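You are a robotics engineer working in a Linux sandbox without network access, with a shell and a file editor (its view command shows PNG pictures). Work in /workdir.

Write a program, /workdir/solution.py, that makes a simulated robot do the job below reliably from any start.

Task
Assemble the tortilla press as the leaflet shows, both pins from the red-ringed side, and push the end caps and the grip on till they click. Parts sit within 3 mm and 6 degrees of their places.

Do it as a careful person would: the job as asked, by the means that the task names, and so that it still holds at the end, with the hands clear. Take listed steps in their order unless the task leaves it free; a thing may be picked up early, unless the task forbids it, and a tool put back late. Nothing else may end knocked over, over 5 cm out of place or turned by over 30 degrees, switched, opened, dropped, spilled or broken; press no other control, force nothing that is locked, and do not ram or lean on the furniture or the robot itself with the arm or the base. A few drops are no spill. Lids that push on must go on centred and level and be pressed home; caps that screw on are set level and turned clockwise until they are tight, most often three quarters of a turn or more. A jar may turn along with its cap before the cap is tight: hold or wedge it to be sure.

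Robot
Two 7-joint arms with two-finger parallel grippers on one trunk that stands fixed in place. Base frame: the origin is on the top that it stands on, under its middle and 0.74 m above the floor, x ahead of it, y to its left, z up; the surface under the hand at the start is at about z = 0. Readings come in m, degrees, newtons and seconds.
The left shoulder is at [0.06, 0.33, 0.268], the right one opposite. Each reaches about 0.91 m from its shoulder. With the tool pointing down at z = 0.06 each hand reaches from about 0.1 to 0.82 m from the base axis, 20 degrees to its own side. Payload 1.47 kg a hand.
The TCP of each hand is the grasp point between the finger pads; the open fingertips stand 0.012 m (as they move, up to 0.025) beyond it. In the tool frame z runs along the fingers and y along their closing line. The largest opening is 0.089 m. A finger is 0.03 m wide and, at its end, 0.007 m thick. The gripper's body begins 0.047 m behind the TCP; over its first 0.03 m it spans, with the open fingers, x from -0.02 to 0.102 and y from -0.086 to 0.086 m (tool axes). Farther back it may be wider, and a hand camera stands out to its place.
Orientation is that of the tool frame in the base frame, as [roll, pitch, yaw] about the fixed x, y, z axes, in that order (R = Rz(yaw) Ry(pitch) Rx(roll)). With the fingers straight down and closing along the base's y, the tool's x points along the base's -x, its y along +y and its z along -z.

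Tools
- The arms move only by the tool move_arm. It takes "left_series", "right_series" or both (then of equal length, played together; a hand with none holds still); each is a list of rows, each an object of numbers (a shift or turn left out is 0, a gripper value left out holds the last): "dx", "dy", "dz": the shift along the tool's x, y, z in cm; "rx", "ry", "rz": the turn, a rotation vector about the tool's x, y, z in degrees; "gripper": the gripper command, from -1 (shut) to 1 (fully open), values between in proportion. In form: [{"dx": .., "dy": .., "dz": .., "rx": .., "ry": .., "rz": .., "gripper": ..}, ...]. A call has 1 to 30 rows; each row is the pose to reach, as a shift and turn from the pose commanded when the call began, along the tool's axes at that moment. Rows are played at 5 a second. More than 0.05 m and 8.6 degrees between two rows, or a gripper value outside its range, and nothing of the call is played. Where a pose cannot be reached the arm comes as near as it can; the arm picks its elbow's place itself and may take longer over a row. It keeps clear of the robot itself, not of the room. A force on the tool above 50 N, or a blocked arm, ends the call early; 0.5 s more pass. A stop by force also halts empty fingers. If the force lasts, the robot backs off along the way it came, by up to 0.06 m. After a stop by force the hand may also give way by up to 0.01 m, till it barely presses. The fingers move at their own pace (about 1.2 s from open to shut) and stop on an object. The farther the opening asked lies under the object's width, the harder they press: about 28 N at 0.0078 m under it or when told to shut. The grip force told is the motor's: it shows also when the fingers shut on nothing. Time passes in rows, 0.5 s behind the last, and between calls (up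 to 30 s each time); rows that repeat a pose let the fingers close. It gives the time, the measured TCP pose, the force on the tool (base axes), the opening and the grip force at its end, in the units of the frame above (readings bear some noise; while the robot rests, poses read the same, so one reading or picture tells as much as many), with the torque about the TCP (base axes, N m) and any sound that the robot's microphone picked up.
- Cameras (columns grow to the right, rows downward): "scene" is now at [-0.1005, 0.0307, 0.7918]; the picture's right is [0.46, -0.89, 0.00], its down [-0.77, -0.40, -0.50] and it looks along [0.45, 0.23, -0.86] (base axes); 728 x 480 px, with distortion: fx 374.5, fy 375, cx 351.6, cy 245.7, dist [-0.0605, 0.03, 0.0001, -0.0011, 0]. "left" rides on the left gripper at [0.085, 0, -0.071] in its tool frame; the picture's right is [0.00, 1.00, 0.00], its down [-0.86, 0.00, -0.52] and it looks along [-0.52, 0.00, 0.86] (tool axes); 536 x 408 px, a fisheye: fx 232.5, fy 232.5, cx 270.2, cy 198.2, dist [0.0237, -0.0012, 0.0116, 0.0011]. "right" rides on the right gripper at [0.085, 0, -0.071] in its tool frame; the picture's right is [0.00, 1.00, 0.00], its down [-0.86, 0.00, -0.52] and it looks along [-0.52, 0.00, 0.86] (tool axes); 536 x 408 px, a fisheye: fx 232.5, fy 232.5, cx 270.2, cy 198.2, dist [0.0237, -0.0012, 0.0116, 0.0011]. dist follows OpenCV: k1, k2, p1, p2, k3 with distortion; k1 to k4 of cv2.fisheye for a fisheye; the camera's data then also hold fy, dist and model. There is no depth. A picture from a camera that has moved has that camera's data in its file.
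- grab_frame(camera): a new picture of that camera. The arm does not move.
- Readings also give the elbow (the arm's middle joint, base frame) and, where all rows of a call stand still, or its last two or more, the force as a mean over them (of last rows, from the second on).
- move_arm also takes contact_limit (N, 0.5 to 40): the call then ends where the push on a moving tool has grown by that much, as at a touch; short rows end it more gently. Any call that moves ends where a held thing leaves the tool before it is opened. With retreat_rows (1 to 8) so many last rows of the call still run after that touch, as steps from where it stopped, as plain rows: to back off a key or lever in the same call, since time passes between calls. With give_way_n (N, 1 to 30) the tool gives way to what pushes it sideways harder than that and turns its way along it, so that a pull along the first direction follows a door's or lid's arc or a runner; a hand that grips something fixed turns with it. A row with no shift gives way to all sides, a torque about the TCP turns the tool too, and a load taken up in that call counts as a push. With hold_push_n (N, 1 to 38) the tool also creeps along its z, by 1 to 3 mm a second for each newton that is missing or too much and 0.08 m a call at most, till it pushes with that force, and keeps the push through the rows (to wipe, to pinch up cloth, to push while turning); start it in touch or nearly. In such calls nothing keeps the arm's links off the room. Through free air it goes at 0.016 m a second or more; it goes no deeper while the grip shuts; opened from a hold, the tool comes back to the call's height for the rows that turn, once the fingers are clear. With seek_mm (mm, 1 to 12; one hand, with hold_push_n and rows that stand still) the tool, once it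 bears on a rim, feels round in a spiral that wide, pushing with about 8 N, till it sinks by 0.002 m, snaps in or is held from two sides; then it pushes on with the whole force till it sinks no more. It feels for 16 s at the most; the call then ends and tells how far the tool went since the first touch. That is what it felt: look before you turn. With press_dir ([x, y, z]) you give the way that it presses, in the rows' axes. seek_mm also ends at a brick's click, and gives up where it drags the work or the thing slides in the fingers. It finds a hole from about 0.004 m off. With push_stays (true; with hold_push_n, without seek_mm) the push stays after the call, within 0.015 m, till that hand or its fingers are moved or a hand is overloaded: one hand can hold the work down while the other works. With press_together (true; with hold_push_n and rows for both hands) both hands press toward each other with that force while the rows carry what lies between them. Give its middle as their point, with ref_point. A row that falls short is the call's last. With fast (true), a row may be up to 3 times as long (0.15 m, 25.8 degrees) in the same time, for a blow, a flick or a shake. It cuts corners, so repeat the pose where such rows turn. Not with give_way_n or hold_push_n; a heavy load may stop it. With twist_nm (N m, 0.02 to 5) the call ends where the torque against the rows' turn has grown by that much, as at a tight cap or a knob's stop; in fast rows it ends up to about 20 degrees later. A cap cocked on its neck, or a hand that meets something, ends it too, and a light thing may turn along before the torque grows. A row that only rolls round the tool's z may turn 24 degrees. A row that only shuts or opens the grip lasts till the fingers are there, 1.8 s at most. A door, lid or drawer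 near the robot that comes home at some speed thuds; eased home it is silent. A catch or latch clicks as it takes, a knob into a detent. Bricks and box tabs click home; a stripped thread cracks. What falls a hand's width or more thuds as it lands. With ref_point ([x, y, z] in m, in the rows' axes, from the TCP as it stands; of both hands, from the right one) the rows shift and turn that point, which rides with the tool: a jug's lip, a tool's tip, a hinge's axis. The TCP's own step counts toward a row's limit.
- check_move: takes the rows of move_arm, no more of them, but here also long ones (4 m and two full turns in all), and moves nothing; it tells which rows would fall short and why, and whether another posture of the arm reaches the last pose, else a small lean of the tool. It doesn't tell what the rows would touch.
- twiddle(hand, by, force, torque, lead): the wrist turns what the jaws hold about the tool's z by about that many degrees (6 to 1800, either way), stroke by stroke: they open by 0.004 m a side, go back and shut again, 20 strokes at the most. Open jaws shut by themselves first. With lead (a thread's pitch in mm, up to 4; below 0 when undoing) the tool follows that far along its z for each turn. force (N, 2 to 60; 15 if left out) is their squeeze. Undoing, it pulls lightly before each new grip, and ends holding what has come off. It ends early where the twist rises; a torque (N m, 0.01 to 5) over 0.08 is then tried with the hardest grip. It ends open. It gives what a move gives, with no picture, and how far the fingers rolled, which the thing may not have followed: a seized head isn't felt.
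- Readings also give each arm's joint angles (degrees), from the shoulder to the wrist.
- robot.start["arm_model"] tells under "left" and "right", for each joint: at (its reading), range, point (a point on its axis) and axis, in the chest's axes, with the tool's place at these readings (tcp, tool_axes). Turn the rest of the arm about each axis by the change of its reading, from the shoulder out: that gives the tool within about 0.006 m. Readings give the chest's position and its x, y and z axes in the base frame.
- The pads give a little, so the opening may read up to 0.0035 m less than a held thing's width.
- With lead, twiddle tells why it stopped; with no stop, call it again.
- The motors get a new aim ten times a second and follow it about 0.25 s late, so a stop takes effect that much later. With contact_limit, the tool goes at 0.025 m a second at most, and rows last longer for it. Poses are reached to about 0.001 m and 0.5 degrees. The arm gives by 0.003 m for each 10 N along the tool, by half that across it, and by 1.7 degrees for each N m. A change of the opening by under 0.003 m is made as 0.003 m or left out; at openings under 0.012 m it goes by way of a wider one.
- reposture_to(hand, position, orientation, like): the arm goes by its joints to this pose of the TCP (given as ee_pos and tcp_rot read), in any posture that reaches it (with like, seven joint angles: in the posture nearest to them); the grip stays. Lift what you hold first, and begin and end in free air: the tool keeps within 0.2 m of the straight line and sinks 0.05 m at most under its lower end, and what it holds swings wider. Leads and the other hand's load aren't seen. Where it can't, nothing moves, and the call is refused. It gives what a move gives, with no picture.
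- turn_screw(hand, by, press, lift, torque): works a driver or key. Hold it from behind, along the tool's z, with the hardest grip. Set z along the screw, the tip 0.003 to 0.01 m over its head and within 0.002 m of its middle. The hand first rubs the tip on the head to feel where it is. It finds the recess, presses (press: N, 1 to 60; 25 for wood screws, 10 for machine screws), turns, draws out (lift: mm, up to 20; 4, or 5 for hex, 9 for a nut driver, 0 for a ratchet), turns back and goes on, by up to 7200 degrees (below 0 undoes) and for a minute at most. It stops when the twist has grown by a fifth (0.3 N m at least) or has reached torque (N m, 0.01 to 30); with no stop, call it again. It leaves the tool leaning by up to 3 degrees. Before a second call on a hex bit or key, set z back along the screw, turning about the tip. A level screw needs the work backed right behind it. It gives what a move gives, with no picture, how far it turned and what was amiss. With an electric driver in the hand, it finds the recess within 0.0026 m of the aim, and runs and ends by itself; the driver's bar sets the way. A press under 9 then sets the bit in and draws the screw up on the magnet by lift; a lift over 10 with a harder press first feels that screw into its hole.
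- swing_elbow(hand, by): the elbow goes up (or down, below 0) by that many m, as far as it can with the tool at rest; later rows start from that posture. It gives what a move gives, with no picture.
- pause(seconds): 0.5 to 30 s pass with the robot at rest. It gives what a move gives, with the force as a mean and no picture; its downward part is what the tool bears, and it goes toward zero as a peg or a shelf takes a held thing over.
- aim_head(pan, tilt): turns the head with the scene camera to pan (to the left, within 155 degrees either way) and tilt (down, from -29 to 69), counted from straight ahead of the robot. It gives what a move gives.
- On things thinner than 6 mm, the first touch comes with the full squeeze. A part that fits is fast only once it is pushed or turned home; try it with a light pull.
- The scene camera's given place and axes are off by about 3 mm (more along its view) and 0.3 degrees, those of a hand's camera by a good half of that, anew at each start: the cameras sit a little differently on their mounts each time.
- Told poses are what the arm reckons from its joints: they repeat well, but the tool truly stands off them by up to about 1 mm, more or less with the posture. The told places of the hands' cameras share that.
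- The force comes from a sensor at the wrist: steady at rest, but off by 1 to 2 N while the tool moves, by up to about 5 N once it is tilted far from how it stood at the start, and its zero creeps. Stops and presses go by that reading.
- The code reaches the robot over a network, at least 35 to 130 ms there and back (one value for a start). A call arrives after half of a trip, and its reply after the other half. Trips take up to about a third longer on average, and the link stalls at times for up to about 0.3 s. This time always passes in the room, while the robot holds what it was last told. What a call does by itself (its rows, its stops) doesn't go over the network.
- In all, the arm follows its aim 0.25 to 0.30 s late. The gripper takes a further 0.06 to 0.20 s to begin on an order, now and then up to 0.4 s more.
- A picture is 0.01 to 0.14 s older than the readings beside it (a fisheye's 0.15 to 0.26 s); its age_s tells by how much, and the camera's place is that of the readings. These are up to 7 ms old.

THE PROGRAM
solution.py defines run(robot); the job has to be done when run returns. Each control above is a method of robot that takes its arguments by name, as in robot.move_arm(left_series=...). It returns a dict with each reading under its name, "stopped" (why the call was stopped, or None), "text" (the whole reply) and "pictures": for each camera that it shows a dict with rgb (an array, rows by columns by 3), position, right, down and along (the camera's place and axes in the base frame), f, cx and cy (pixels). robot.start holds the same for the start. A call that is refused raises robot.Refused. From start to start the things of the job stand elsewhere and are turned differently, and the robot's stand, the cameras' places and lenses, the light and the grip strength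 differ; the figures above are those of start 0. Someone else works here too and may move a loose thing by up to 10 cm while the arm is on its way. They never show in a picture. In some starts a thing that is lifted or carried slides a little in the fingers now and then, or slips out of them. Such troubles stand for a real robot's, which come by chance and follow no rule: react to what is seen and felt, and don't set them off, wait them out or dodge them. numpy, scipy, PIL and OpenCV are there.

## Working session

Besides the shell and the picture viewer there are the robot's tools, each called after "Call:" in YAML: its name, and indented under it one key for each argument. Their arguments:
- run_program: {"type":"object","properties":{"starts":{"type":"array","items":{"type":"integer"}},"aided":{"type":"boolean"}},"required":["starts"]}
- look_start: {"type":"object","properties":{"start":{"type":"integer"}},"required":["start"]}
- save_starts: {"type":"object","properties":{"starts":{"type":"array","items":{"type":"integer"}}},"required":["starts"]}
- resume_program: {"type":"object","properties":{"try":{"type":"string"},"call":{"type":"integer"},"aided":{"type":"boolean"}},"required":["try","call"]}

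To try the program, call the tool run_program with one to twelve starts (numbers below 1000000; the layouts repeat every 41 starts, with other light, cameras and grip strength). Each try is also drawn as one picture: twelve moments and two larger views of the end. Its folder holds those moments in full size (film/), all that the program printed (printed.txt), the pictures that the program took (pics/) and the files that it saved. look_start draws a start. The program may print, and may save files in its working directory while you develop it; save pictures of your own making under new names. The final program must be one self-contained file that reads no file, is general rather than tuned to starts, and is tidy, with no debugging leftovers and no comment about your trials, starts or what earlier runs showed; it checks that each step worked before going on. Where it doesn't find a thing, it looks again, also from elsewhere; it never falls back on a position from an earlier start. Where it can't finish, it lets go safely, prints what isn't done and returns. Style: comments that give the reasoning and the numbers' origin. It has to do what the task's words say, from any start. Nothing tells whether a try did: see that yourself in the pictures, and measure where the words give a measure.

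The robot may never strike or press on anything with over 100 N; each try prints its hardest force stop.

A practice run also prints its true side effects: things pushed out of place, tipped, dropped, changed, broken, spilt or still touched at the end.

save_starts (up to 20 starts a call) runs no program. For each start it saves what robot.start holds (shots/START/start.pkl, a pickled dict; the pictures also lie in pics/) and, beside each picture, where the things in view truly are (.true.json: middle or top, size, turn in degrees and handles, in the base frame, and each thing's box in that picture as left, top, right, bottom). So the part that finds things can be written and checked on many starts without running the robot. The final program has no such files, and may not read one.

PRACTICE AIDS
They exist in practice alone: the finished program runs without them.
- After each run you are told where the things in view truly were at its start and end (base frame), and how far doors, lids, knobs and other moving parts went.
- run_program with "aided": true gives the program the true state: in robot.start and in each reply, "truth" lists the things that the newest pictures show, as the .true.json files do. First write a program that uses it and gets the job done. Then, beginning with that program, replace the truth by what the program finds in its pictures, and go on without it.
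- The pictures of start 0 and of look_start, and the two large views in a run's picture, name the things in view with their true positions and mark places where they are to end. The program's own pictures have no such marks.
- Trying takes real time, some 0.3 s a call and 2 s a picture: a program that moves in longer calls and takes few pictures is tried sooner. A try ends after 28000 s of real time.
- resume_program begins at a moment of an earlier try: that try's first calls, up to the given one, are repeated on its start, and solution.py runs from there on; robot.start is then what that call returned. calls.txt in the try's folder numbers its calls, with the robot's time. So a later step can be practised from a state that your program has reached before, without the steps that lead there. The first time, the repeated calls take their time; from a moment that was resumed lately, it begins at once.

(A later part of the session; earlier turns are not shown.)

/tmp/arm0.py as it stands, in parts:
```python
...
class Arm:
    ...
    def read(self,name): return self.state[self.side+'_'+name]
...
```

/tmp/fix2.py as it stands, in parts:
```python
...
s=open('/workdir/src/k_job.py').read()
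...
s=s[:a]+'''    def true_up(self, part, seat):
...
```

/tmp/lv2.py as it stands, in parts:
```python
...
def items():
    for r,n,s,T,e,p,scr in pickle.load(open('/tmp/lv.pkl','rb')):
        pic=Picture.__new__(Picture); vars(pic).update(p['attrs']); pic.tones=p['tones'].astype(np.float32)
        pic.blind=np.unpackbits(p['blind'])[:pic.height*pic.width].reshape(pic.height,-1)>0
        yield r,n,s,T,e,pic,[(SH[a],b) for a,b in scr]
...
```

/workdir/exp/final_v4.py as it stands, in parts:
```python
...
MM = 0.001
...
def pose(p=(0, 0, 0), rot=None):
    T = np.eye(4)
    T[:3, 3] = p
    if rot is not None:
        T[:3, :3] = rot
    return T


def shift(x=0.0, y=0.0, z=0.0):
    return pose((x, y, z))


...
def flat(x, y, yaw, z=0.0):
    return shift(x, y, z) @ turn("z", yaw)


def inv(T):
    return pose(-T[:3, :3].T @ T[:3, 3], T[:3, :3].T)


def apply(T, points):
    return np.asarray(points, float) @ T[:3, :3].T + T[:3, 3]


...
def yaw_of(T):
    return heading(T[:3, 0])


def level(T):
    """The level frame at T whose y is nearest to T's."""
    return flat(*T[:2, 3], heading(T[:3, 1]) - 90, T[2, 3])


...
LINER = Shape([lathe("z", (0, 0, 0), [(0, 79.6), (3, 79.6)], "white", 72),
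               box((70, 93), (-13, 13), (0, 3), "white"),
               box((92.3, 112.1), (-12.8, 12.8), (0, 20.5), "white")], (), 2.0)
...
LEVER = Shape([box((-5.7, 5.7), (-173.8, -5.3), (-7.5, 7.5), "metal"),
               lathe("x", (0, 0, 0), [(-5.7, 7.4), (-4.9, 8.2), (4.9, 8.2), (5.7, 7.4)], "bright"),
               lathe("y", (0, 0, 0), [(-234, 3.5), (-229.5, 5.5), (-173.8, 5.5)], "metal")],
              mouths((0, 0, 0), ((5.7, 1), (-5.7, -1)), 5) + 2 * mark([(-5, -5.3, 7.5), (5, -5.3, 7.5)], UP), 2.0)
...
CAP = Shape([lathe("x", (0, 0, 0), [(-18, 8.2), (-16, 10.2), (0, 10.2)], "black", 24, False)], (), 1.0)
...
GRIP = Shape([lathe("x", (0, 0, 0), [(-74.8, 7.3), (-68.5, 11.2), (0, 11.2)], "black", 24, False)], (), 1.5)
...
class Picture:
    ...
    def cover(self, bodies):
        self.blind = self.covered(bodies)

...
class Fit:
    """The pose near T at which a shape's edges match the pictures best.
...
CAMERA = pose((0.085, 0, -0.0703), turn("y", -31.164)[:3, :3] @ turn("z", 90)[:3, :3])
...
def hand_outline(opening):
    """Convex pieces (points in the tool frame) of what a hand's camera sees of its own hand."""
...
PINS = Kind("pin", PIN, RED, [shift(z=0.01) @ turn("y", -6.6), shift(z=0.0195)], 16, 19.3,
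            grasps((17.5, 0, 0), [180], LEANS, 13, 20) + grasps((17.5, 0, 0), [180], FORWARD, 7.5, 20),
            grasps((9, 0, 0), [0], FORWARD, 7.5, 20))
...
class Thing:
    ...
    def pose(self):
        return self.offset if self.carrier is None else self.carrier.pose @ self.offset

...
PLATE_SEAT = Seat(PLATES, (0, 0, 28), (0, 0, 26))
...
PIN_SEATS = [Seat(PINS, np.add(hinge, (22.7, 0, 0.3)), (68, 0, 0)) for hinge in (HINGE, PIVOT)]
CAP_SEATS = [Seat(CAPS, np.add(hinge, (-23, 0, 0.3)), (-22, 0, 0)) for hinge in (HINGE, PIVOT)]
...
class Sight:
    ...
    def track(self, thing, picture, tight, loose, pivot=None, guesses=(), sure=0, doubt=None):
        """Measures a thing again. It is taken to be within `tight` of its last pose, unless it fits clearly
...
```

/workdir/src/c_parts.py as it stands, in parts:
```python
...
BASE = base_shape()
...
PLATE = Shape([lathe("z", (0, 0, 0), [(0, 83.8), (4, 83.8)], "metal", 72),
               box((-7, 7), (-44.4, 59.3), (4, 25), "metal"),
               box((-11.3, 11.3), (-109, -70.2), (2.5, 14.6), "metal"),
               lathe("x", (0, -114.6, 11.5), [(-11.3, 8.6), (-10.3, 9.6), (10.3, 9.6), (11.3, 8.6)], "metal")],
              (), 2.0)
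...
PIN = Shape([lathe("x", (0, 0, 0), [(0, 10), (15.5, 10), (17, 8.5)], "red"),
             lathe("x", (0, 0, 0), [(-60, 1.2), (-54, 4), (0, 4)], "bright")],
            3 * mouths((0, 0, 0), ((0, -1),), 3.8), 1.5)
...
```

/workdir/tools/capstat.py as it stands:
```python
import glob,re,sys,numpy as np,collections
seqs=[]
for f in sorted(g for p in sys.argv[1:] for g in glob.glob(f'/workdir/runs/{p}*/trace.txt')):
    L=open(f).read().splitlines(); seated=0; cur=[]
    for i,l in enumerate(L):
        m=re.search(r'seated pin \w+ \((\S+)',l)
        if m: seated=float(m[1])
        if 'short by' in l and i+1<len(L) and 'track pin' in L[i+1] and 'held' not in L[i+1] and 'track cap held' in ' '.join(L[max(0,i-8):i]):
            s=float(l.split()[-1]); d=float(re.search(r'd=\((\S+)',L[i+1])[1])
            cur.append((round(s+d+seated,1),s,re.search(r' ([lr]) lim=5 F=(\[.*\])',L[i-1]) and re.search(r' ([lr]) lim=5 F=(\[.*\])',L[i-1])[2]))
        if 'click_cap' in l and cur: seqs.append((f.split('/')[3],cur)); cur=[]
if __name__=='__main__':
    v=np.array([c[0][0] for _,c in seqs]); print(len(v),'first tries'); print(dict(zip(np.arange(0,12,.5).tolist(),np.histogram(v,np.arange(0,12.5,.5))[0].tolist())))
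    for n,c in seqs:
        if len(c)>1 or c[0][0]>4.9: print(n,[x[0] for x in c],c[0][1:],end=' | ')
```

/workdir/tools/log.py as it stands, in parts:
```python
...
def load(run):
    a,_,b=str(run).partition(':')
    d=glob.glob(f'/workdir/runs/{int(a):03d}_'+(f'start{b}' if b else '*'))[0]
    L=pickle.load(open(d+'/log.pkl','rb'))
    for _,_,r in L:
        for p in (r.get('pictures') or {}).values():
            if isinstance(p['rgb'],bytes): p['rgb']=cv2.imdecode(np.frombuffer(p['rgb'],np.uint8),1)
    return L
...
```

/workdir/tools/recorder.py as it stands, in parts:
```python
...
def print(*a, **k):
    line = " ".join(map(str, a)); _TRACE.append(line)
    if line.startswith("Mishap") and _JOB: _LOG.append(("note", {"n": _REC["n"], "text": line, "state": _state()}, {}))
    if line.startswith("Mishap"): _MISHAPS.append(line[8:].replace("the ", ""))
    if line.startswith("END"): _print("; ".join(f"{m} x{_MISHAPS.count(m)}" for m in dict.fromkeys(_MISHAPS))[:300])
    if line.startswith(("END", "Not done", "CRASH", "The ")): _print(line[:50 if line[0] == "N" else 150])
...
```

```bash
cd /workdir && cat src/d_camera.py; cat tools/recorder.py; cat runs/052_start428/pics/214_left.json
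```

```text
# ----------------------------------------------------------------------------
# Pictures, and fitting a shape's edges to them
# ----------------------------------------------------------------------------

class Picture:
    def __init__(self, data, frame=None):
        self.rgb = np.ascontiguousarray(data["rgb"])
        self.height, self.width = self.rgb.shape[:2]
        self.fisheye = data["model"] == "fisheye"
        self.focal = np.array([data["f"], data["fy"]], float)
        self.centre = np.array([data["cx"], data["cy"]], float)
        self.dist = np.array(data["dist"], float)
        axes = Rotation.from_matrix(np.array([data[k] for k in ("right", "down", "along")], float).T).as_matrix()
        self.frame = pose(data["position"], axes) if frame is None else frame
        self.blind = np.zeros((self.height, self.width), bool)
        # Brightness and two colour differences. The latter count double: grey metal and
        # wood are often equally bright, and shadows have no colour edge.
        mix = np.array([[0.33, 0.34, 0.33], [1.0, 0.0, -1.0], [0.6, -1.2, 0.6]], np.float32)
        self.tones = cv2.GaussianBlur(self.rgb.astype(np.float32) @ mix.T, (0, 0), 0.6)
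        if self.fisheye:
            rows, columns = np.ogrid[:self.height, :self.width]
            self.blind |= np.hypot(columns - self.centre[0], rows - self.centre[1]) > 260

    def colours(self):
        """Per pixel, from 0 to 1: not wood, red, black. The wood itself serves as the white card:
        its yellowness lies about 0.5 above that of all the parts, whatever the light."""
        r, g, b = cv2.split(cv2.GaussianBlur(self.rgb.astype(np.float32), (0, 0), 0.7) + 4)
        yellow, red, light = np.log((r + g) / (2 * b)), np.log(r / g), (r + g + b) / 3
        wood = (yellow > 0.36) & (red < 0.5) & (light > 35) & ~self.blind
        if not wood.any():
            wood = ~self.blind
        red = np.clip((red - np.median(red[wood]) - 0.2) / 0.3, 0, 1)
        grey = np.clip((np.median(yellow[wood]) - 0.15 - yellow) / 0.2, 0, 1)
        dark = np.clip((0.62 - light / np.median(light[wood])) / 0.2, 0, 1)
        return cv2.merge([np.maximum(grey, red), red, dark * np.minimum(2 * grey, 1) * (1 - red)])

    def outline(self, points):
        """The outline (pixels) of the convex body that the points span. The lens bends its straight edges."""
        points = apply(inv(self.frame), points)
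        front, back = points[points[:, 2] > MM][:, None], points[points[:, 2] <= MM]
        if not len(front):
            return None
        cuts = front + (back - front) * (front[..., 2:] - MM) / (front[..., 2:] - back[:, 2:])
        points = np.vstack([front[:, 0], cuts.reshape(-1, 3)])
        hull = cv2.convexHull((points[:, :2] / points[:, 2:]).astype(np.float32), returnPoints=False)
        corners = unit(points[hull.ravel()])
        rays = np.linspace(corners, np.roll(corners, -1, 0), 12, axis=1).reshape(-1, 3)
        return np.round(self.project(apply(self.frame, rays))).astype(np.int32)

    def covered(self, bodies, margin=2):
        """The blind pixels, and those that convex bodies (each given by points) cover."""
        mask = np.zeros((self.height, self.width), np.uint8)
        for outline in map(self.outline, bodies):
            if outline is not None:
                cv2.fillPoly(mask, [outline], 1)
        return self.blind | (cv2.dilate(mask, np.ones((2 * margin + 1,) * 2, np.uint8)) > 0)

    def cover(self, bodies):
        self.blind = self.covered(bodies)

    def cover_balls(self, middles, radii):
        eye, rims = self.frame[:3, 3], []
        angles = np.linspace(0, 2 * np.pi, 16, endpoint=False)[:, None]
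        for middle, radius in zip(middles, radii):
            ray = unit(middle - eye)
            spread = np.arcsin(min(radius / np.linalg.norm(middle - eye), 0.8))
            if np.arccos(ray @ self.frame[:3, 2]) - spread < 1.15:
                u = unit(np.cross(ray, self.frame[:3, 0] + 0.37 * self.frame[:3, 1]))
                rims.append(eye + ray + np.tan(spread) * (np.cos(angles) * u + np.sin(angles) * np.cross(ray, u)))
        self.cover(rims)

    def project(self, points):
        x, y, z = np.moveaxis((points - self.frame[:3, 3]) @ self.frame[:3, :3], -1, 0)
        k = self.dist
        if self.fisheye:
            r = np.maximum(np.hypot(x, y), 1e-12)
            t = np.minimum(np.arctan2(r, z), 1.6)
            t2 = t * t
            s = t * (1 + t2 * (k[0] + t2 * (k[1] + t2 * (k[2] + t2 * k[3])))) / r
            return np.stack([x * s, y * s], -1) * self.focal + self.centre
        z = np.maximum(z, 0.3 * np.hypot(x, y) + 1e-9)
        x, y = x / z, y / z
        r2 = x * x + y * y
        s = 1 + r2 * (k[0] + r2 * (k[1] + r2 * k[4]))
        return np.stack([x * s + 2 * k[2] * x * y + k[3] * (r2 + 2 * x * x),
                         y * s + k[2] * (r2 + 2 * y * y) + 2 * k[3] * x * y], -1) * self.focal + self.centre

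    def density(self, points, normal):
        """About how many pixels the picture has for a square millimetre of a face at each point."""
        rays = self.frame[:3, 3] - points
        return (self.focal[0] * MM) ** 2 * np.maximum(rays @ normal, 0) / np.linalg.norm(rays, axis=-1) ** 3

    def shows(self, pixels, blind=None, border=3):
        blind = self.blind if blind is None else blind
        u, v = np.round(np.moveaxis(pixels, -1, 0)).astype(int)
        inside = (u >= border) & (v >= border) & (u < self.width - border) & (v < self.height - border)
        return inside & ~blind[np.clip(v, 0, self.height - 1), np.clip(u, 0, self.width - 1)]

    @staticmethod
    def sample(image, pixels):
        grid = pixels.reshape(len(pixels), -1, 2).astype(np.float32)
        values = cv2.remap(image, grid, None, cv2.INTER_LINEAR, borderMode=cv2.BORDER_REPLICATE)
        return values.reshape(pixels.shape[:-1] + image.shape[2:])


class Edges:
    """The edges of a shape at pose T @ offset that show in a picture, with the picture's edges near each."""

    def __init__(self, picture, shape, T, reach, screens=(), offset=np.eye(4)):
        self.picture = picture
        eye, T = picture.frame[:3, 3], T @ offset
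        index, outline = shape.edges_from(apply(inv(T), eye))
        points = apply(T, shape.points[index])
        pixels = picture.project(points)
        along = picture.project(points + 1e-4 * shape.tangents[index] @ T[:3, :3].T) - pixels
        keep = picture.shows(pixels)
        for other, place in screens:
            keep &= ~other.hides(apply(inv(place), eye), apply(inv(place), points), skin=-0.6 * MM)
        self.index, self.pixels, along = index[keep], pixels[keep], along[keep]
        self.points = apply(offset, shape.points[self.index])
        # A sample counts by the picture length it stands for, up to 3 pixels.
        span = np.linalg.norm(along, axis=1) / 1e-4 * shape.length[self.index]
        self.weight = np.minimum(span / 3, 1) * np.where(outline[keep], 1.0, 0.6) * shape.trust[self.index]
        along = unit(along)
        self.normals = np.stack([-along[:, 1], along[:, 0]], 1)
        self.offsets = self.strength = np.zeros((len(self.index), 1))
        if len(self.index):
            self.search(along, reach)

    def search(self, along, reach):
        steps = np.arange(-2 * reach - 2, 2 * reach + 3) * 0.5
        grid = (self.pixels[:, None, None] + steps[None, :, None, None] * self.normals[:, None, None]
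                + np.array([-1.0, 0.0, 1.0])[None, None, :, None] * along[:, None, None])
        profile = self.picture.sample(self.picture.tones, grid).mean(2)
        slope = np.linalg.norm(profile[:, 2:] - profile[:, :-2], axis=2)
        slope /= 20 + 0.8 * profile[:, 1:-1, 0].mean(1, keepdims=True)
        a, b, c = slope[:, :-2], slope[:, 1:-1], slope[:, 2:]
        peaks = np.where((b > a) & (b >= c), b, 0)
        places = steps[2:-2] + 0.25 * (c - a) / np.maximum(2 * b - a - c, 1e-9) * (peaks > 0)
        best = np.argsort(-peaks, axis=1)[:, :4]
        self.offsets = np.take_along_axis(places, best, 1)
        # Grain and the seams of the wood stay under 2 % a pixel; 12 % is a clear edge.
        self.strength = np.clip((np.take_along_axis(peaks, best, 1) - 0.02) / 0.10, 0, 1.5)

    def miss(self, T):
        return np.sum((self.picture.project(apply(T, self.points)) - self.pixels) * self.normals, 1)

    def pull(self, T, blur):
        """Per sample: how far (pixels) the nearby edges pull, how surely, and how well one matches."""
        away = self.offsets - self.miss(T)[:, None]
        match = self.strength * np.exp(-0.5 * (away / blur) ** 2)
        total = match.sum(1)
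        return np.sum(match * away, 1) / np.maximum(total, 1e-9), self.weight * total / (total + 0.15), total


class Fit:
    """The pose near T at which a shape's edges match the pictures best.

    spread tells how far the pose may be off along and about the axes of the pivot (mm, degrees; 0 holds it),
    reach how far to look for edges (pixels). Screens (shape, pose) hide edges; riders (shape, offset) move
    along and count too. score is the share of the expected edges that were found, count their amount."""

    def __init__(self, shape, T, pictures, spread, reach=8, screens=(), pivot=None, riders=()):
        self.shape, pivot = shape, level(T) if pivot is None else pivot
        spread = np.array(spread, float) * ([MM] * 3 + [np.pi / 180] * 3)
        basis, held, bodies = np.diag(spread)[:, spread > 0], inv(pivot) @ T, [(shape, np.eye(4)), *riders]

        def place(x):
            return pivot @ pose(basis[:3] @ x, from_rotvec(basis[3:] @ x)) @ held

        def edges_near(T, reach):
            return [Edges(picture, own, T, reach, [*screens, *((s, T @ o) for s, o in bodies if o is not at)], at)
                    for picture in pictures for own, at in bodies]

        x = np.zeros(basis.shape[1])
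        for blur in [b for b in (8, 5, 3, 2) if b <= reach / 2] + [1.2, 0.7]:
            seen = edges_near(T, int(max(3, 2.2 * blur)))
            for _ in range(4):
                normal, push, nudged = np.eye(len(x)), -x, [place(x + d) for d in 1e-3 * np.eye(len(x))]
                for edges in seen:
                    away, weight, _ = edges.pull(T, blur)
                    here = edges.miss(T)
                    slope = np.stack([edges.miss(other) - here for other in nudged], 1) / 1e-3
                    # Neighbouring samples err alike, so each counts as if it were 2 pixels off.
                    weighted = slope.T * weight / max(blur, 2.0) ** 2
                    normal, push = normal + weighted @ slope, push + weighted @ away
                x = x + np.linalg.solve(normal, push)
                T = place(x)
        self.pose, seen = T, edges_near(T, 3)
        self.count = sum(e.weight.sum() for e in seen)
        self.score = sum(e.weight @ np.minimum(e.pull(T, 0.9)[2], 1) for e in seen) / max(self.count, 1e-9)

    def evidence(self):
        """The amount of matching edges beyond the 30 % that chance gives."""
        return (self.score - 0.3) * self.count


# ---- development only ----
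import pickle as _pickle, time as _time, traceback as _tb
_TRACE, _MISHAPS, _print = [], [], print
def print(*a, **k):
    line = " ".join(map(str, a)); _TRACE.append(line)
    if line.startswith("Mishap") and _JOB: _LOG.append(("note", {"n": _REC["n"], "text": line, "state": _state()}, {}))
    if line.startswith("Mishap"): _MISHAPS.append(line[8:].replace("the ", ""))
    if line.startswith("END"): _print("; ".join(f"{m} x{_MISHAPS.count(m)}" for m in dict.fromkeys(_MISHAPS))[:300])
    if line.startswith(("END", "Not done", "CRASH", "The ")): _print(line[:50 if line[0] == "N" else 150])
_LOG, _REC = [], {"truth": None, "n": 0, "t": 0}


_JOB = []
def _state():
    job = _JOB[0]; room = job.room
    return {"things": [(t.name, None if t.offset is None else t.pose, t.carrier and getattr(t.carrier, "side", "base"), t.inspected) for t in [room.leaflet, room.rest, room.base] + room.parts],
            "table": room.table and (room.table.frame, room.table.half), "arms": {s: (a.pose, a.gripping) for s, a in job.arms.items()}, "mounts": dict(job.sight.mounts)}
_job_init = Job.__init__
def _job(self, robot):
    _job_init(self, robot); _JOB[:] = [self]
Job.__init__ = _job


class _Recorder:
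    def __init__(self, robot):
        self._robot, self.start, self.Refused = robot, robot.start, robot.Refused
        _LOG.append(("start", {}, robot.start))

    def __getattr__(self, name):
        def call(**kw):
            try:
                reply = getattr(self._robot, name)(**kw)
            except self.Refused as e:
                _LOG.append((name, kw, {"refused": str(e)})); print("   REFUSED", name, e)
                raise
            _LOG.append((name, kw, reply)); _REC["n"] += 1
            _REC["t"] = reply.get("time_s", _REC["t"])
            odd = {k: str(v)[:150] for k, v in reply.items() if v and ("reach" in k or "short" in k or k in ("stopped", "heard"))}
            if name == "move_arm":
                side = "left" if "left_series" in kw else "right"
                if odd or "contact_limit" in kw:
                    print(f"   #{_REC['n']} t={_REC['t']} {side[0]} lim={kw.get('contact_limit')} F={reply[side+'_wrist_force']} w={reply[side+'_opening']}", " ".join("TOUCH" if "as was asked" in v else "LEFT" if "left the tool" in v else f"{k}={v}" for k, v in odd.items()))
            elif name == "swing_elbow": print("   swing", kw, reply[kw["hand"] + "_joint angles"])
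            return reply
        return call


def _show(T):
    return "(%.1f %.1f %.1f | %.1f %.1f %.1f)" % (*(T[:3, 3] * 1000), *Rotation.from_matrix(T[:3, :3]).as_euler("xyz", True))


def _trace(cls, name, after=None):
    inner = getattr(cls, name)
    def outer(self, *a, **k):
        label = " ".join(x.name if isinstance(x, Thing) else x.side if isinstance(x, Arm) else "" for x in a).strip()
        if after is None: print(f"#{_REC['n']} t={_REC['t']} {name} {label}")
        r = inner(self, *a, **k)
        if after is not None: after(self, r, *a)
        return r
    setattr(cls, name, outer)


_fits = []
_fit_init = Fit.__init__
def _fit(self, *a, **k):
    _fit_init(self, *a, **k); _fits.append(self); del _fits[4:-1]
Fit.__init__ = _fit
_track = Sight.track
def _track2(self, thing, picture, *a, **k):
    T = thing.pose; del _fits[:]; r = _track(self, thing, picture, *a, **k)
    _LOG.append(("track", {"name": thing.name, "n": _REC["n"], "before": T, "after": thing.pose, "frame": picture.frame, "held": isinstance(thing.carrier, Arm), "screens": [(t.name, t.pose) for t in self.room.things if t is not thing], "blind": np.packbits(picture.blind), "ok": r, "scores": [f.score for f in _fits], "hand": getattr(thing.carrier, "side", None) and thing.carrier.pose}, {}))
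    print(f"   #{_REC['n']} track {thing.name}{' held' if isinstance(thing.carrier, Arm) else ''} {r} {'/'.join('%.2f' % f.score for f in _fits)} n={_fits[-1].count:.0f} d={_show(inv(T) @ thing.pose)}")
    return r
Sight.track = _track2
def _searched(self, r, things, *a):
    print(f"   #{_REC['n']} search", "; ".join(t.name + (" MISSING" if t in r else _show(t.pose)) for t in things))
_trace(Sight, "search", _searched)
_trace(Sight, "hole", lambda self, r, *a: print("   hole", r) if r is not None else None)
_unwind = Arm.unwind
def _unwind2(self):
    j = self.reading("joint angles"); _unwind(self)
    if abs(j[2]) > 100 and not self.gripping: print(f"   #{_REC['n']} unwind", self.side, j, self.reading("joint angles"))
Arm.unwind = _unwind2
_holds = Seat.holds
def _holds2(self, part):
    r = _holds(self, part); print("   seated", part.name, r, _show(inv(self.pose) @ part.offset)); return r
Seat.holds = _holds2
_trace(Job, "lower", lambda self, r, *a: print("   lowered to %.1f" % (r * 1000)))
_trace(Job, "slide", lambda self, r, *a: print("   short by %.1f" % (r * 1000)))
_trace(Job, "true_up", lambda self, r, *a: print("   trued", a[0].name, "%.1f" % (1000 * apply(a[0].offset - a[1].pose, a[0].kind.middle)[0])))
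_pick = Job.pick
def _pick2(self, arm, part, G, *a):
    print(f"#{_REC['n']} t={_REC['t']} pick {part.name} {arm.side} lean {np.degrees(np.arccos(-G[2, 2])):.0f} at {_show(part.pose)}")
    return _pick(self, arm, part, G, *a)
Job.pick = _pick2
for _c, _ns in ((Job, "lay present click_cap make_reachable recover true_up roll_over"), (Sight, "find inspect review")):
    for _n in _ns.split():
        if hasattr(_c, _n): _trace(_c, _n)
_run = run


def run(robot):
    np.set_printoptions(precision=4, suppress=True, linewidth=200)
    t = _time.process_time()
    try:
        _run(_Recorder(robot))
    except Exception:
        print("CRASH", _tb.format_exc().splitlines()[-1]); print(_tb.format_exc())
    finally:
        print(f"END calls={_REC['n']} t={_REC['t']} cpu={_time.process_time() - t:.0f}")
        for _, _, r in _LOG:
            for d in (r.get("pictures") or {}).values():
                if not isinstance(d["rgb"], bytes): d["rgb"] = cv2.imencode(".png", np.ascontiguousarray(d["rgb"]))[1].tobytes()
        open("trace.txt", "w").write("\n".join(_TRACE) + "\n")
        with open("log.pkl", "wb") as f:
            _pickle.dump(_LOG, f)


if "_TEST" in globals(): _TEST()
{"position": [0.2127, 0.0529, 0.1111], "right": [-0.9608, -0.2772, 0.0065], "down": [-0.1958, 0.6948, 0.6921], "along": [-0.1964, 0.6636, -0.7218], "f": 232.5, "cx": 270.2, "cy": 198.2, "fy": 232.5, "dist": [0.0237, -0.0012, 0.0116, 0.0011], "model": "fisheye", "age_s": 0.217}
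```

```bash
cd /workdir && export OMP_NUM_THREADS=1 OPENBLAS_NUM_THREADS=1 && grep -n "KNOWN" src/*.py | head; sed -n 40,56p src/c_parts.py; sed -n 1,37p src/j_sight.py; sed -n 129,131p src/j_sight.py; cat > /tmp/r428.py <<'EOF'
import sys,json,glob,numpy as np
from PIL import Image
exec(open('/workdir/exp/final_v4.py').read())
def pic(n):
    f=glob.glob(f'/workdir/runs/052_start428/pics/{n}_*.png')[0]
    d=json.load(open(f[:-3]+'json')); d['rgb']=np.array(Image.open(f).convert('RGB')); return Picture(d)
B=flat(0.311,0.144,-75)
for n in (209,211,214,217,204):
    p=pic(n)
    riders=[(PLATE,PLATE_SEAT.pose)]
    best=max((Fit(BASE,B@flat(x,y,0),[p],(8,8,2,0,0,4),16,riders=riders) for x in (0,-.005,.005) for y in (0,-.005,.005)),key=lambda f:f.score)
    Bn=best.pose
    print(n,'base',np.round(Bn[:3,3]*1000,1),round(yaw_of(Bn),1),round(best.score,2))
    scr=[(BASE,Bn),(PLATE,Bn@PLATE_SEAT.pose)]
    for out in (0,2,4,6,8,10,12):
        T=Bn@PIN_SEATS[0].pose@shift(out*MM)
        piv=level(T@pose(PINS.middle))
        r=[]
        for sp,reach in (((2,.5,.3,0,0,.5),2),((2,.5,.3,0,0,.5),6),((6,.5,.3,0,0,2),16),((6,.5,.3,0,0,2),8)):
            f=Fit(PIN,T,[p],sp,reach,scr,piv); r.append('%.1f:%.2f/%d'%((inv(Bn@PIN_SEATS[0].pose)@f.pose)[0,3]*1000,f.score,f.count))
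        print('   ',out,r)
EOF
python3 /tmp/r428.py
```

```text
src/j_sight.py:10:KNOWN = {BASES: 0.45, PLATES: 0.6, LINERS: 0.7, LEVERS: 0.4, GRIPS: 0.7, PINS: 0.6, CAPS: 0.78}
src/j_sight.py:220:        if best.score > KNOWN[kind]:
src/j_sight.py:223:        return best.score > KNOWN[kind]
src/j_sight.py:244:        screens, known = self.screens([thing]), KNOWN[BASES if on_metal else thing.kind]
              (), 2.0)
# The bar's end at the eye is the one crisp edge across the lever, so it counts three times.
LEVER = Shape([box((-5.7, 5.7), (-173.8, -5.3), (-7.5, 7.5), "metal"),
               lathe("x", (0, 0, 0), [(-5.7, 7.4), (-4.9, 8.2), (4.9, 8.2), (5.7, 7.4)], "bright"),
               lathe("y", (0, 0, 0), [(-234, 3.5), (-229.5, 5.5), (-173.8, 5.5)], "metal")],
              mouths((0, 0, 0), ((5.7, 1), (-5.7, -1)), 5) + 2 * mark([(-5, -5.3, 7.5), (5, -5.3, 7.5)], UP), 2.0)
# Seen from above, only the place of the shaft's foot on the head tells a pin's slope, so it too counts three times.
PIN = Shape([lathe("x", (0, 0, 0), [(0, 10), (15.5, 10), (17, 8.5)], "red"),
             lathe("x", (0, 0, 0), [(-60, 1.2), (-54, 4), (0, 4)], "bright")],
            3 * mouths((0, 0, 0), ((0, -1),), 3.8), 1.5)
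CAP = Shape([lathe("x", (0, 0, 0), [(-18, 8.2), (-16, 10.2), (0, 10.2)], "black", 24, False)], (), 1.0)
# A cap that has fallen may stand on either end. It keeps the frame that it would have if it lay there.
UPENDED_CAP = Shape([lathe("z", (-9, 0, -9.7), [(0, 9.2), (2, 10.2), (16, 10.2), (18, 9.2)], "black", 24, False)],
                    (), 1.0)
GRIP = Shape([lathe("x", (0, 0, 0), [(-74.8, 7.3), (-68.5, 11.2), (0, 11.2)], "black", 24, False)], (), 1.5)




# ----------------------------------------------------------------------------
# Looking: finding the things, and measuring them again before each use
# ----------------------------------------------------------------------------

# The share of a thing's edges that must show where they should: to find it, and to know it again.
# Plain parts show nearly all of theirs; on the base, metal often stands against metal.
FOUND = {BASES: 0.45, PLATES: 0.6, LINERS: 0.75, LEVERS: 0.6, GRIPS: 0.75, PINS: 0.6, CAPS: 0.75}
KNOWN = {BASES: 0.45, PLATES: 0.6, LINERS: 0.7, LEVERS: 0.4, GRIPS: 0.7, PINS: 0.6, CAPS: 0.78}


class Sight:
    def __init__(self, link, room, arms):
        self.link, self.room, self.arms = link, room, arms
        self.mounts = {side: np.eye(4) for side in arms}
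        self.finger_views = {side: [] for side in arms}

    def look(self, camera):
        """A picture with its camera's true place, and with the robot's own body masked out.
        Its `near` twin is for what the hand holds, which nothing but that hand can hide."""
        data = self.link.call("grab_frame", camera=camera)["pictures"][camera]
        picture = Picture(data)
        if camera in self.arms:
            self.arms[camera].pose = picture.frame @ inv(CAMERA)
            self.calibrate(self.arms[camera], data)
            picture.frame = picture.frame @ self.mounts[camera]
            picture.cover(apply(self.arms[camera].pose, piece) for piece in hand_outline(self.arms[camera].opening))
        picture.near = copy.copy(picture)
        for arm in self.arms.values():
            middles, radii = arm.posture.balls()
            first = -6 if arm.side == camera else 0
            picture.cover_balls(middles[0, first:], radii[first:])
            picture.cover(apply(shift(*SHOULDER[arm.side][:2]), solid.corners) for solid in COLUMN.solids)
        picture.cover(solid.corners for solid in POLE.solids)
        return picture

    def screens(self, but):
        return [(t.shape, t.pose) for t in self.room.things if t not in but and t is not self.room.rest]

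209 base [305.3 142.1   0. ] -74.0 0.84
    0 ['0.3:0.94/43', '0.3:0.94/43', '0.3:0.95/43', '0.2:0.95/42']
    2 ['0.3:0.93/44', '0.3:0.93/43', '0.3:0.95/44', '0.2:0.95/42']
    4 ['4.2:0.43/46', '4.2:0.43/46', '0.3:0.95/43', '4.2:0.43/46']
    6 ['6.2:0.39/47', '5.7:0.38/46', '0.3:0.95/44', '5.2:0.40/46']
    8 ['8.7:0.37/38', '8.1:0.36/41', '0.2:0.95/42', '8.2:0.36/41']
    10 ['9.4:0.37/37', '9.3:0.37/37', '17.4:0.75/54', '9.3:0.38/37']
    12 ['11.9:0.29/35', '13.8:0.26/33', '17.4:0.75/54', '14.2:0.28/31']
211 base [305.1 141.8   0.9] -74.0 0.73
    0 ['0.2:0.91/46', '0.2:0.91/46', '0.2:0.91/46', '0.2:0.92/44']
    2 ['1.8:0.45/52', '0.2:0.91/46', '0.2:0.91/46', '0.2:0.91/45']
    4 ['3.9:0.42/48', '3.6:0.39/51', '0.2:0.91/46', '3.7:0.40/51']
    6 ['6.1:0.43/39', '6.2:0.40/39', '2.8:0.42/51', '6.4:0.40/39']
    8 ['7.4:0.41/37', '7.3:0.41/37', '7.0:0.40/38', '7.3:0.42/37']
    10 ['9.7:0.34/36', '9.5:0.34/36', '7.5:0.41/37', '9.5:0.33/36']
    12 ['11.8:0.31/33', '11.9:0.31/34', '17.4:0.76/60', '11.7:0.29/34']
214 base [305.  142.3   0.4] -74.1 0.71
    0 ['0.7:0.64/55', '0.8:0.63/55', '2.7:0.58/54', '0.8:0.64/55']
    2 ['2.6:0.56/54', '2.6:0.57/54', '2.7:0.57/54', '2.7:0.57/54']
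    4 ['4.1:0.52/53', '4.6:0.54/53', '7.8:0.99/54', '5.0:0.60/53']
    6 ['5.6:0.53/53', '7.8:0.99/54', '7.8:0.99/54', '7.8:0.99/54']
    8 ['7.8:0.99/54', '7.8:0.99/54', '7.8:0.99/54', '7.8:0.99/54']
    10 ['10.1:0.43/55', '7.9:0.99/54', '7.8:0.99/54', '7.8:0.99/54']
    12 ['11.9:0.39/56', '10.9:0.39/55', '7.8:0.99/54', '10.9:0.39/55']
217 base [305.  142.3  -0. ] -74.0 0.82
    0 ['0.8:0.59/48', '0.8:0.59/48', '7.6:0.94/48', '0.8:0.60/48']
    2 ['1.0:0.61/48', '0.9:0.61/48', '7.6:0.95/48', '0.9:0.61/48']
    4 ['4.7:0.65/48', '4.7:0.65/48', '7.6:0.95/48', '4.7:0.67/48']
    6 ['5.3:0.62/47', '7.6:0.95/48', '7.6:0.94/48', '7.6:0.94/48']
    8 ['7.6:0.95/48', '7.6:0.94/48', '7.6:0.94/48', '7.6:0.95/48']
    10 ['10.0:0.43/49', '7.6:0.94/48', '7.6:0.95/48', '7.6:0.95/48']
    12 ['11.3:0.40/49', '11.3:0.40/49', '7.6:0.95/48', '11.2:0.39/49']
204 base [304.7 142.1   0.5] -74.2 0.7
    0 ['0.1:0.65/36', '0.1:0.66/36', '3.8:1.00/53', '0.7:0.74/55']
    2 ['2.4:0.59/54', '3.8:1.00/53', '3.8:1.00/53', '3.8:1.00/53']
    4 ['3.8:1.00/53', '3.8:1.00/53', '3.8:1.00/53', '3.8:1.00/53']
    6 ['5.7:0.41/53', '3.9:1.00/53', '3.8:1.00/53', '3.9:1.00/53']
    8 ['7.8:0.37/54', '7.1:0.37/53', '3.8:1.00/53', '7.2:0.37/53']
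    10 ['9.7:0.34/55', '9.1:0.33/55', '3.9:1.00/53', '9.0:0.34/55']
    12 ['11.7:0.27/55', '11.1:0.31/55', '8.5:0.35/55', '11.3:0.31/55']
```

```bash
cd /workdir && export OMP_NUM_THREADS=1 OPENBLAS_NUM_THREADS=1 && ls runs/*/log.pkl | awk -F/ '{print substr($2,1,3)}' | sort | uniq -c | tr '\n' ';'; echo; cat tools/held.py | head -40; df -h /workdir | tail -1; python3 tools/capstat.py 04 05
```

```text
      1 007;      1 008;      1 009;      1 010;      1 011;      1 012;      1 013;      1 014;      1 015;      3 016;      8 017;      8 018;      8 019;     10 020;     12 021;      4 022;     12 023;     12 024;     12 025;      6 026;     12 027;     12 028;     12 029;      8 030;     12 031;     12 032;      9 033;     11 034;     12 035;     12 036;     12 037;      4 041;     12 042;     10 043;      4 047;      3 048;      4 049;     12 050;
"""held.py RUN: estimate vs truth for held things"""
import sys,glob; sys.path.insert(0,'/workdir/tools')
from show import *
NAME={'pin':'press pin','cap':'end cap','grip':'lever grip','lever':'press lever','plate':'pressing plate','liner':'press liner','base':'tortilla press base'}
CEN={'pin':(-21.5,0,0),'cap':(-9,0,0),'grip':(-37.4,0,0),'lever':(0,-113,0),'plate':(0,-20,13),'liner':(16.5,0,11),'base':(0,0,36)}
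def truth_of(r,name,near):
    T=r.get('truth'); T=T['things'] if isinstance(T,dict) else T
    c=[t for t in T or [] if t['name']==NAME[name]]
    return min(c,key=lambda t:np.linalg.norm(np.array(t['centre'])-near)) if c else None
if __name__=='__main__':
  for d in sorted(glob.glob(f'/workdir/runs/{int(sys.argv[1]):03d}_*')):
    st=d.split('start')[-1]; L=load(f'{sys.argv[1]}:{st}'); C=calls(L); last=None
    for x in L:
        if x[0]=='track' and x[1]['held']:
            t=x[1]; n=t['name']; c=np.array(CEN[n])*MM
            tr=truth_of(C[t['n']][2],n,apply(t['after'],c))
            if tr is None: continue
            e0,e1=[(np.array(tr['centre'])-apply(t[k],c))@t[k][:3,:3]*1000 for k in ('before','after')]
            if np.abs(np.r_[e0,e1]).max()>float(sys.argv[2]) or tr['tilt'] not in (0,90):
                pitch=Rotation.from_matrix(t['after'][:3,:3]).as_euler('xyz',True)
                print(st,t['n'],n,t['ok'],np.round(t['scores'],2),'true-before',e0.round(1),'true-after',e1.round(1),'tilt',tr['tilt'],'est',pitch[:2].round(1))
/dev/vda        252G   19G   63G  23% /
87 first tries
{0.0: 0, 0.5: 0, 1.0: 1, 1.5: 4, 2.0: 19, 2.5: 21, 3.0: 22, 3.5: 6, 4.0: 5, 4.5: 4, 5.0: 0, 5.5: 1, 6.0: 2, 6.5: 1, 7.0: 0, 7.5: 0, 8.0: 1, 8.5: 0, 9.0: 0, 9.5: 0, 10.0: 0, 10.5: 0, 11.0: 0, 11.5: 0}
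042_start310 [6.5, 3.4] (1.5, '[-1.3, 2.5, 0.2]') | 042_start311 [6.4, 3.4] (1.1, '[0.6, 1.6, -0.2]') | 042_start315 [8.4, 2.1] (-0.1, '[-1.2, 0.4, 0.3]') | 050_start402 [6.0, 2.9] (0.4, '[0.1, 0.8, 0.8]') | 050_start407 [5.9, 2.8] (2.1, '[0.1, 0.7, -0.8]') | 
```

```bash
cd /workdir && export OMP_NUM_THREADS=1 OPENBLAS_NUM_THREADS=1 && cat > tools/pinscan.py <<'EOF'
"""For each recorded look at a pin in its ears: the recorded fit against a full scan along the pin."""
import sys,glob,pickle,cv2,numpy as np
exec(open('/workdir/exp/final_v4.py').read())
SH={'base':BASE,'plate':PLATE,'liner':LINER,'lever':LEVER,'pin':PIN,'cap':CAP,'grip':GRIP}
out=[]
for d in sorted(sum([glob.glob(f'/workdir/runs/{int(r):03d}_*') for r in sys.argv[2:]],[])):
    try: L=pickle.load(open(d+'/log.pkl','rb'))
    except Exception as e: continue
    C=[x for x in L if x[0] not in('track','note')]; T=[x[1] for x in L if x[0]=='track']
    for a,t in enumerate(T):
        if t['name']!='pin' or t['held'] or 'screens' not in t or 'blind' not in t: continue
        base=[p for n,p in t['screens'] if n=='base'][0]
        off=inv(base)@t['before']
        k=[k for k in (0,1) if np.abs((off-PIN_SEATS[k].pose)[1:3,3]).max()<0.004]
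        if not k: continue
        k=k[0]
        data=dict(list(C[t['n']][2]['pictures'].values())[0])
        if isinstance(data['rgb'],bytes): data['rgb']=cv2.imdecode(np.frombuffer(data['rgb'],np.uint8),1)
        p=Picture(data,t['frame']); p.blind=np.unpackbits(t['blind'])[:p.height*p.width].reshape(p.height,p.width)>0
        scr=[(SH[n],q) for n,q in t['screens'] if n in SH and q is not None]
        piv=level(t['before']@pose(PINS.middle))
        fits=[Fit(PIN,base@PIN_SEATS[k].pose@shift(o*MM),[p],(6,.5,.3,0,0,2),8,scr,piv) for o in range(0,25,5)]
        x=lambda T:(inv(base@PIN_SEATS[k].pose)@T)[0,3]*1000
        near=Fit(PIN,t['before'],[p],(2,.5,.3,0,0,.5),2,scr,piv)
        kind='push' if a>1 and T[a-1]['name']=='base' and T[a-2]['name']=='cap' and T[a-2]['held'] and t['n']>T[a-1]['n'] else 'other'
        out.append(dict(run=d.split('/')[-1],n=t['n'],kind=kind,before=x(t['before']),after=x(t['after']),ok=t['ok'],scores=t['scores'],near=(x(near.pose),near.score),scan=[(x(f.pose),f.score,f.count) for f in fits]))
pickle.dump(out,open(sys.argv[1],'wb'))
EOF
(python3 tools/pinscan.py /tmp/ps1.pkl 29 30 31 32 33 34 35 > /tmp/ps1.txt 2>&1 &) ; time python3 tools/pinscan.py /tmp/ps2.pkl 36 37 41 42 43 47 48 49 50; sleep 20; cat /tmp/ps1.txt; ls -la /tmp/ps?.pkl
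```

```text
-rw-r--r-- 1 agent agent 222395 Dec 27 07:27 /tmp/ps1.pkl
-rw-r--r-- 1 agent agent 207707 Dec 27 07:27 /tmp/ps2.pkl
real	1m48.802s
user	1m26.590s
sys	0m1.712s
```

```bash
cd /workdir && python3 - <<'EOF'
import pickle,numpy as np
D=pickle.load(open('/tmp/ps1.pkl','rb'))+pickle.load(open('/tmp/ps2.pkl','rb'))
print(len(D),'looks;',sum(d['kind']=='push' for d in D),'after a push')
for kind in ('push','other'):
    E=[d for d in D if d['kind']==kind]
    best=[max(d['scan']+[(*d['near'],0)],key=lambda s:s[1]) for d in E]
    sc=np.array([b[1] for b in best]); print(kind,'best score pct',np.percentile(sc,[0,1,5,25,50]).round(2))
    wrong=np.array([max([s[1] for s in d['scan']+[(*d['near'],0)] if abs(s[0]-b[0])>2] or [0]) for d,b in zip(E,best)])
    print('   best wrong place pct',np.percentile(wrong,[50,90,99,100]).round(2),'margin pct',np.percentile(sc-wrong,[0,1,5,50]).round(2))
    for d,b in zip(E,best):
        if abs(d['after']-b[0])>1.2: print('  ',d['run'],d['n'],d['ok'],'before %.1f after %.1f best %.1f (%.2f)'%(d['before'],d['after'],b[0],b[1]),np.round(d['scores'],2),[(round(s[0],1),round(s[1],2)) for s in d['scan']])
EOF
```

```text
894 looks; 290 after a push
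push best score pct [0.6  0.9  0.94 0.97 0.99]
   best wrong place pct [0.65 0.71 0.74 0.76] margin pct [0.16 0.22 0.25 0.33]
   036_start257 227 True before -1.2 after 2.2 best -1.7 (0.72) [0.72 0.72 1.  ] [(np.float64(-1.7), np.float64(0.72)), (np.float64(4.5), np.float64(0.41)), (np.float64(9.8), np.float64(0.29)), (np.float64(13.8), np.float64(0.2)), (np.float64(19.9), np.float64(0.29))]
other best score pct [0.47 0.81 0.85 0.88 0.9 ]
   best wrong place pct [0.29 0.44 0.56 0.69] margin pct [0.09 0.34 0.43 0.6 ]
   035_start241 165 False before 1.9 after 1.9 best 19.6 (0.47) [0.38 0.38 0.41] [(np.float64(3.7), np.float64(0.38)), (np.float64(3.8), np.float64(0.37)), (np.float64(11.4), np.float64(0.27)), (np.float64(19.5), np.float64(0.45)), (np.float64(19.6), np.float64(0.47))]
```

```bash
cd /workdir && export OMP_NUM_THREADS=1 OPENBLAS_NUM_THREADS=1 && grep -n "class Thing" -A32 src/*.py | cut -d- -f3- | head -50; cat > /tmp/r428b.py <<'EOF'
import sys,json,glob,numpy as np,types
from PIL import Image
exec(open('/workdir/exp/final_v4.py').read())
f=glob.glob('/workdir/runs/052_start428/pics/214_*.png')[0]
d=json.load(open(f[:-3]+'json')); d['rgb']=np.array(Image.open(f).convert('RGB')); p=Picture(d)
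hand=p.frame@inv(CAMERA); p.cover(apply(hand,piece) for piece in hand_outline(0.018))
B0=Fit(BASE,flat(0.305,0.142,-74),[p],(3,3,1,0,0,2),8,riders=[(PLATE,PLATE_SEAT.pose)]).pose
rng=np.random.default_rng(0)
res={'old':[],'new':[]}
for trial in range(40):
    B=B0@flat(*rng.normal(0,.0003,2),rng.normal(0,.15),rng.normal(0,.0003))
    scr=[(BASE,B),(PLATE,B@PLATE_SEAT.pose),(CAP,B@CAP_SEATS[0].pose@shift(-.001))]
    sight=types.SimpleNamespace(screens=lambda but:scr,room=types.SimpleNamespace(base='b'))
    for name,step,sure in (('old',5,0),('new',3,0.85)):
        pin=types.SimpleNamespace(kind=PINS,shape=PIN,carrier='b',inspected=True,pose=B@PIN_SEATS[0].pose@shift(.0003))
        pin.put=lambda T,c,pin=pin:setattr(pin,'pose',T)
        g=((B@PIN_SEATS[0].pose@shift(o*MM),8,0.1) for o in range(0,25,step))
        ok=Sight.track(sight,pin,p,(2,.5,.3,0,0,.5),(6,.5,.3,0,0,2),guesses=g,sure=sure)
        res[name].append(round(float((inv(B@PIN_SEATS[0].pose)@pin.pose)[0,3]*1000),1))
for k,v in res.items(): print(k,v)
EOF
python3 /tmp/r428b.py
```

```text
src/g_room.py:80:class Thing:
    """Something on the table, or riding on a carrier: a hand, or the base."""

    def __init__(self, kind, T=None):
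        self.kind, self.name, self.shape = kind, kind.name, kind.shape
        self.carrier, self.offset = None, T
        # Whether it was seen from close by; whether it is on its way to its seat; where it was taken from.
        self.inspected, self.bound, self.home = False, False, None

    @property
    def pose(self):
        return self.offset if self.carrier is None else self.carrier.pose @ self.offset

    @property
    def middle(self):
        return apply(self.pose, self.kind.middle)

    def put(self, T, carrier=None):
        self.carrier, self.offset = carrier, T if carrier is None else inv(carrier.pose) @ T


def ramp(value, enough):
    """0 where there is enough, rising to 1 where there is nothing."""
    return np.clip(1 - value / enough, 0, None) ** 2


class Room:
    BESIDE = 0.22       # what stands beside the table (a stove) may be this high

    def __init__(self):
        self.table, self.missed = None, {side: [] for side in SHOULDER}
        self.leaflet, self.rest, self.base = Thing(LEAFLETS), Thing(RESTS), Thing(BASES)
        self.parts = [Thing(kind) for kind in (LINERS, PLATES, LEVERS, GRIPS, PINS, PINS, CAPS, CAPS)]
old [7.6, 7.7, 8.3, 8.9, 8.0, 8.1, 7.7, 8.3, 7.9, 7.9, 7.9, 7.7, 7.1, 8.3, 8.0, 0.3, 0.4, 7.7, 6.9, 8.2, 7.8, 8.2, 8.3, 8.0, 8.1, 0.4, 7.9, 8.7, 0.4, 0.3, 0.3, 8.3, 8.4, 7.8, 8.2, 7.7, 8.3, 8.2, 8.0, 7.9]
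new [7.6, 7.7, 8.3, 8.9, 8.0, 8.1, 7.7, 8.3, 7.9, 7.9, 7.9, 7.5, 7.1, 8.3, 8.0, 7.4, 7.4, 7.7, 6.9, 8.2, 7.8, 8.2, 8.3, 8.0, 8.1, 7.7, 7.9, 8.7, 7.6, 7.3, 7.5, 8.3, 8.4, 7.8, 8.2, 7.7, 8.3, 8.2, 8.0, 7.9]
```

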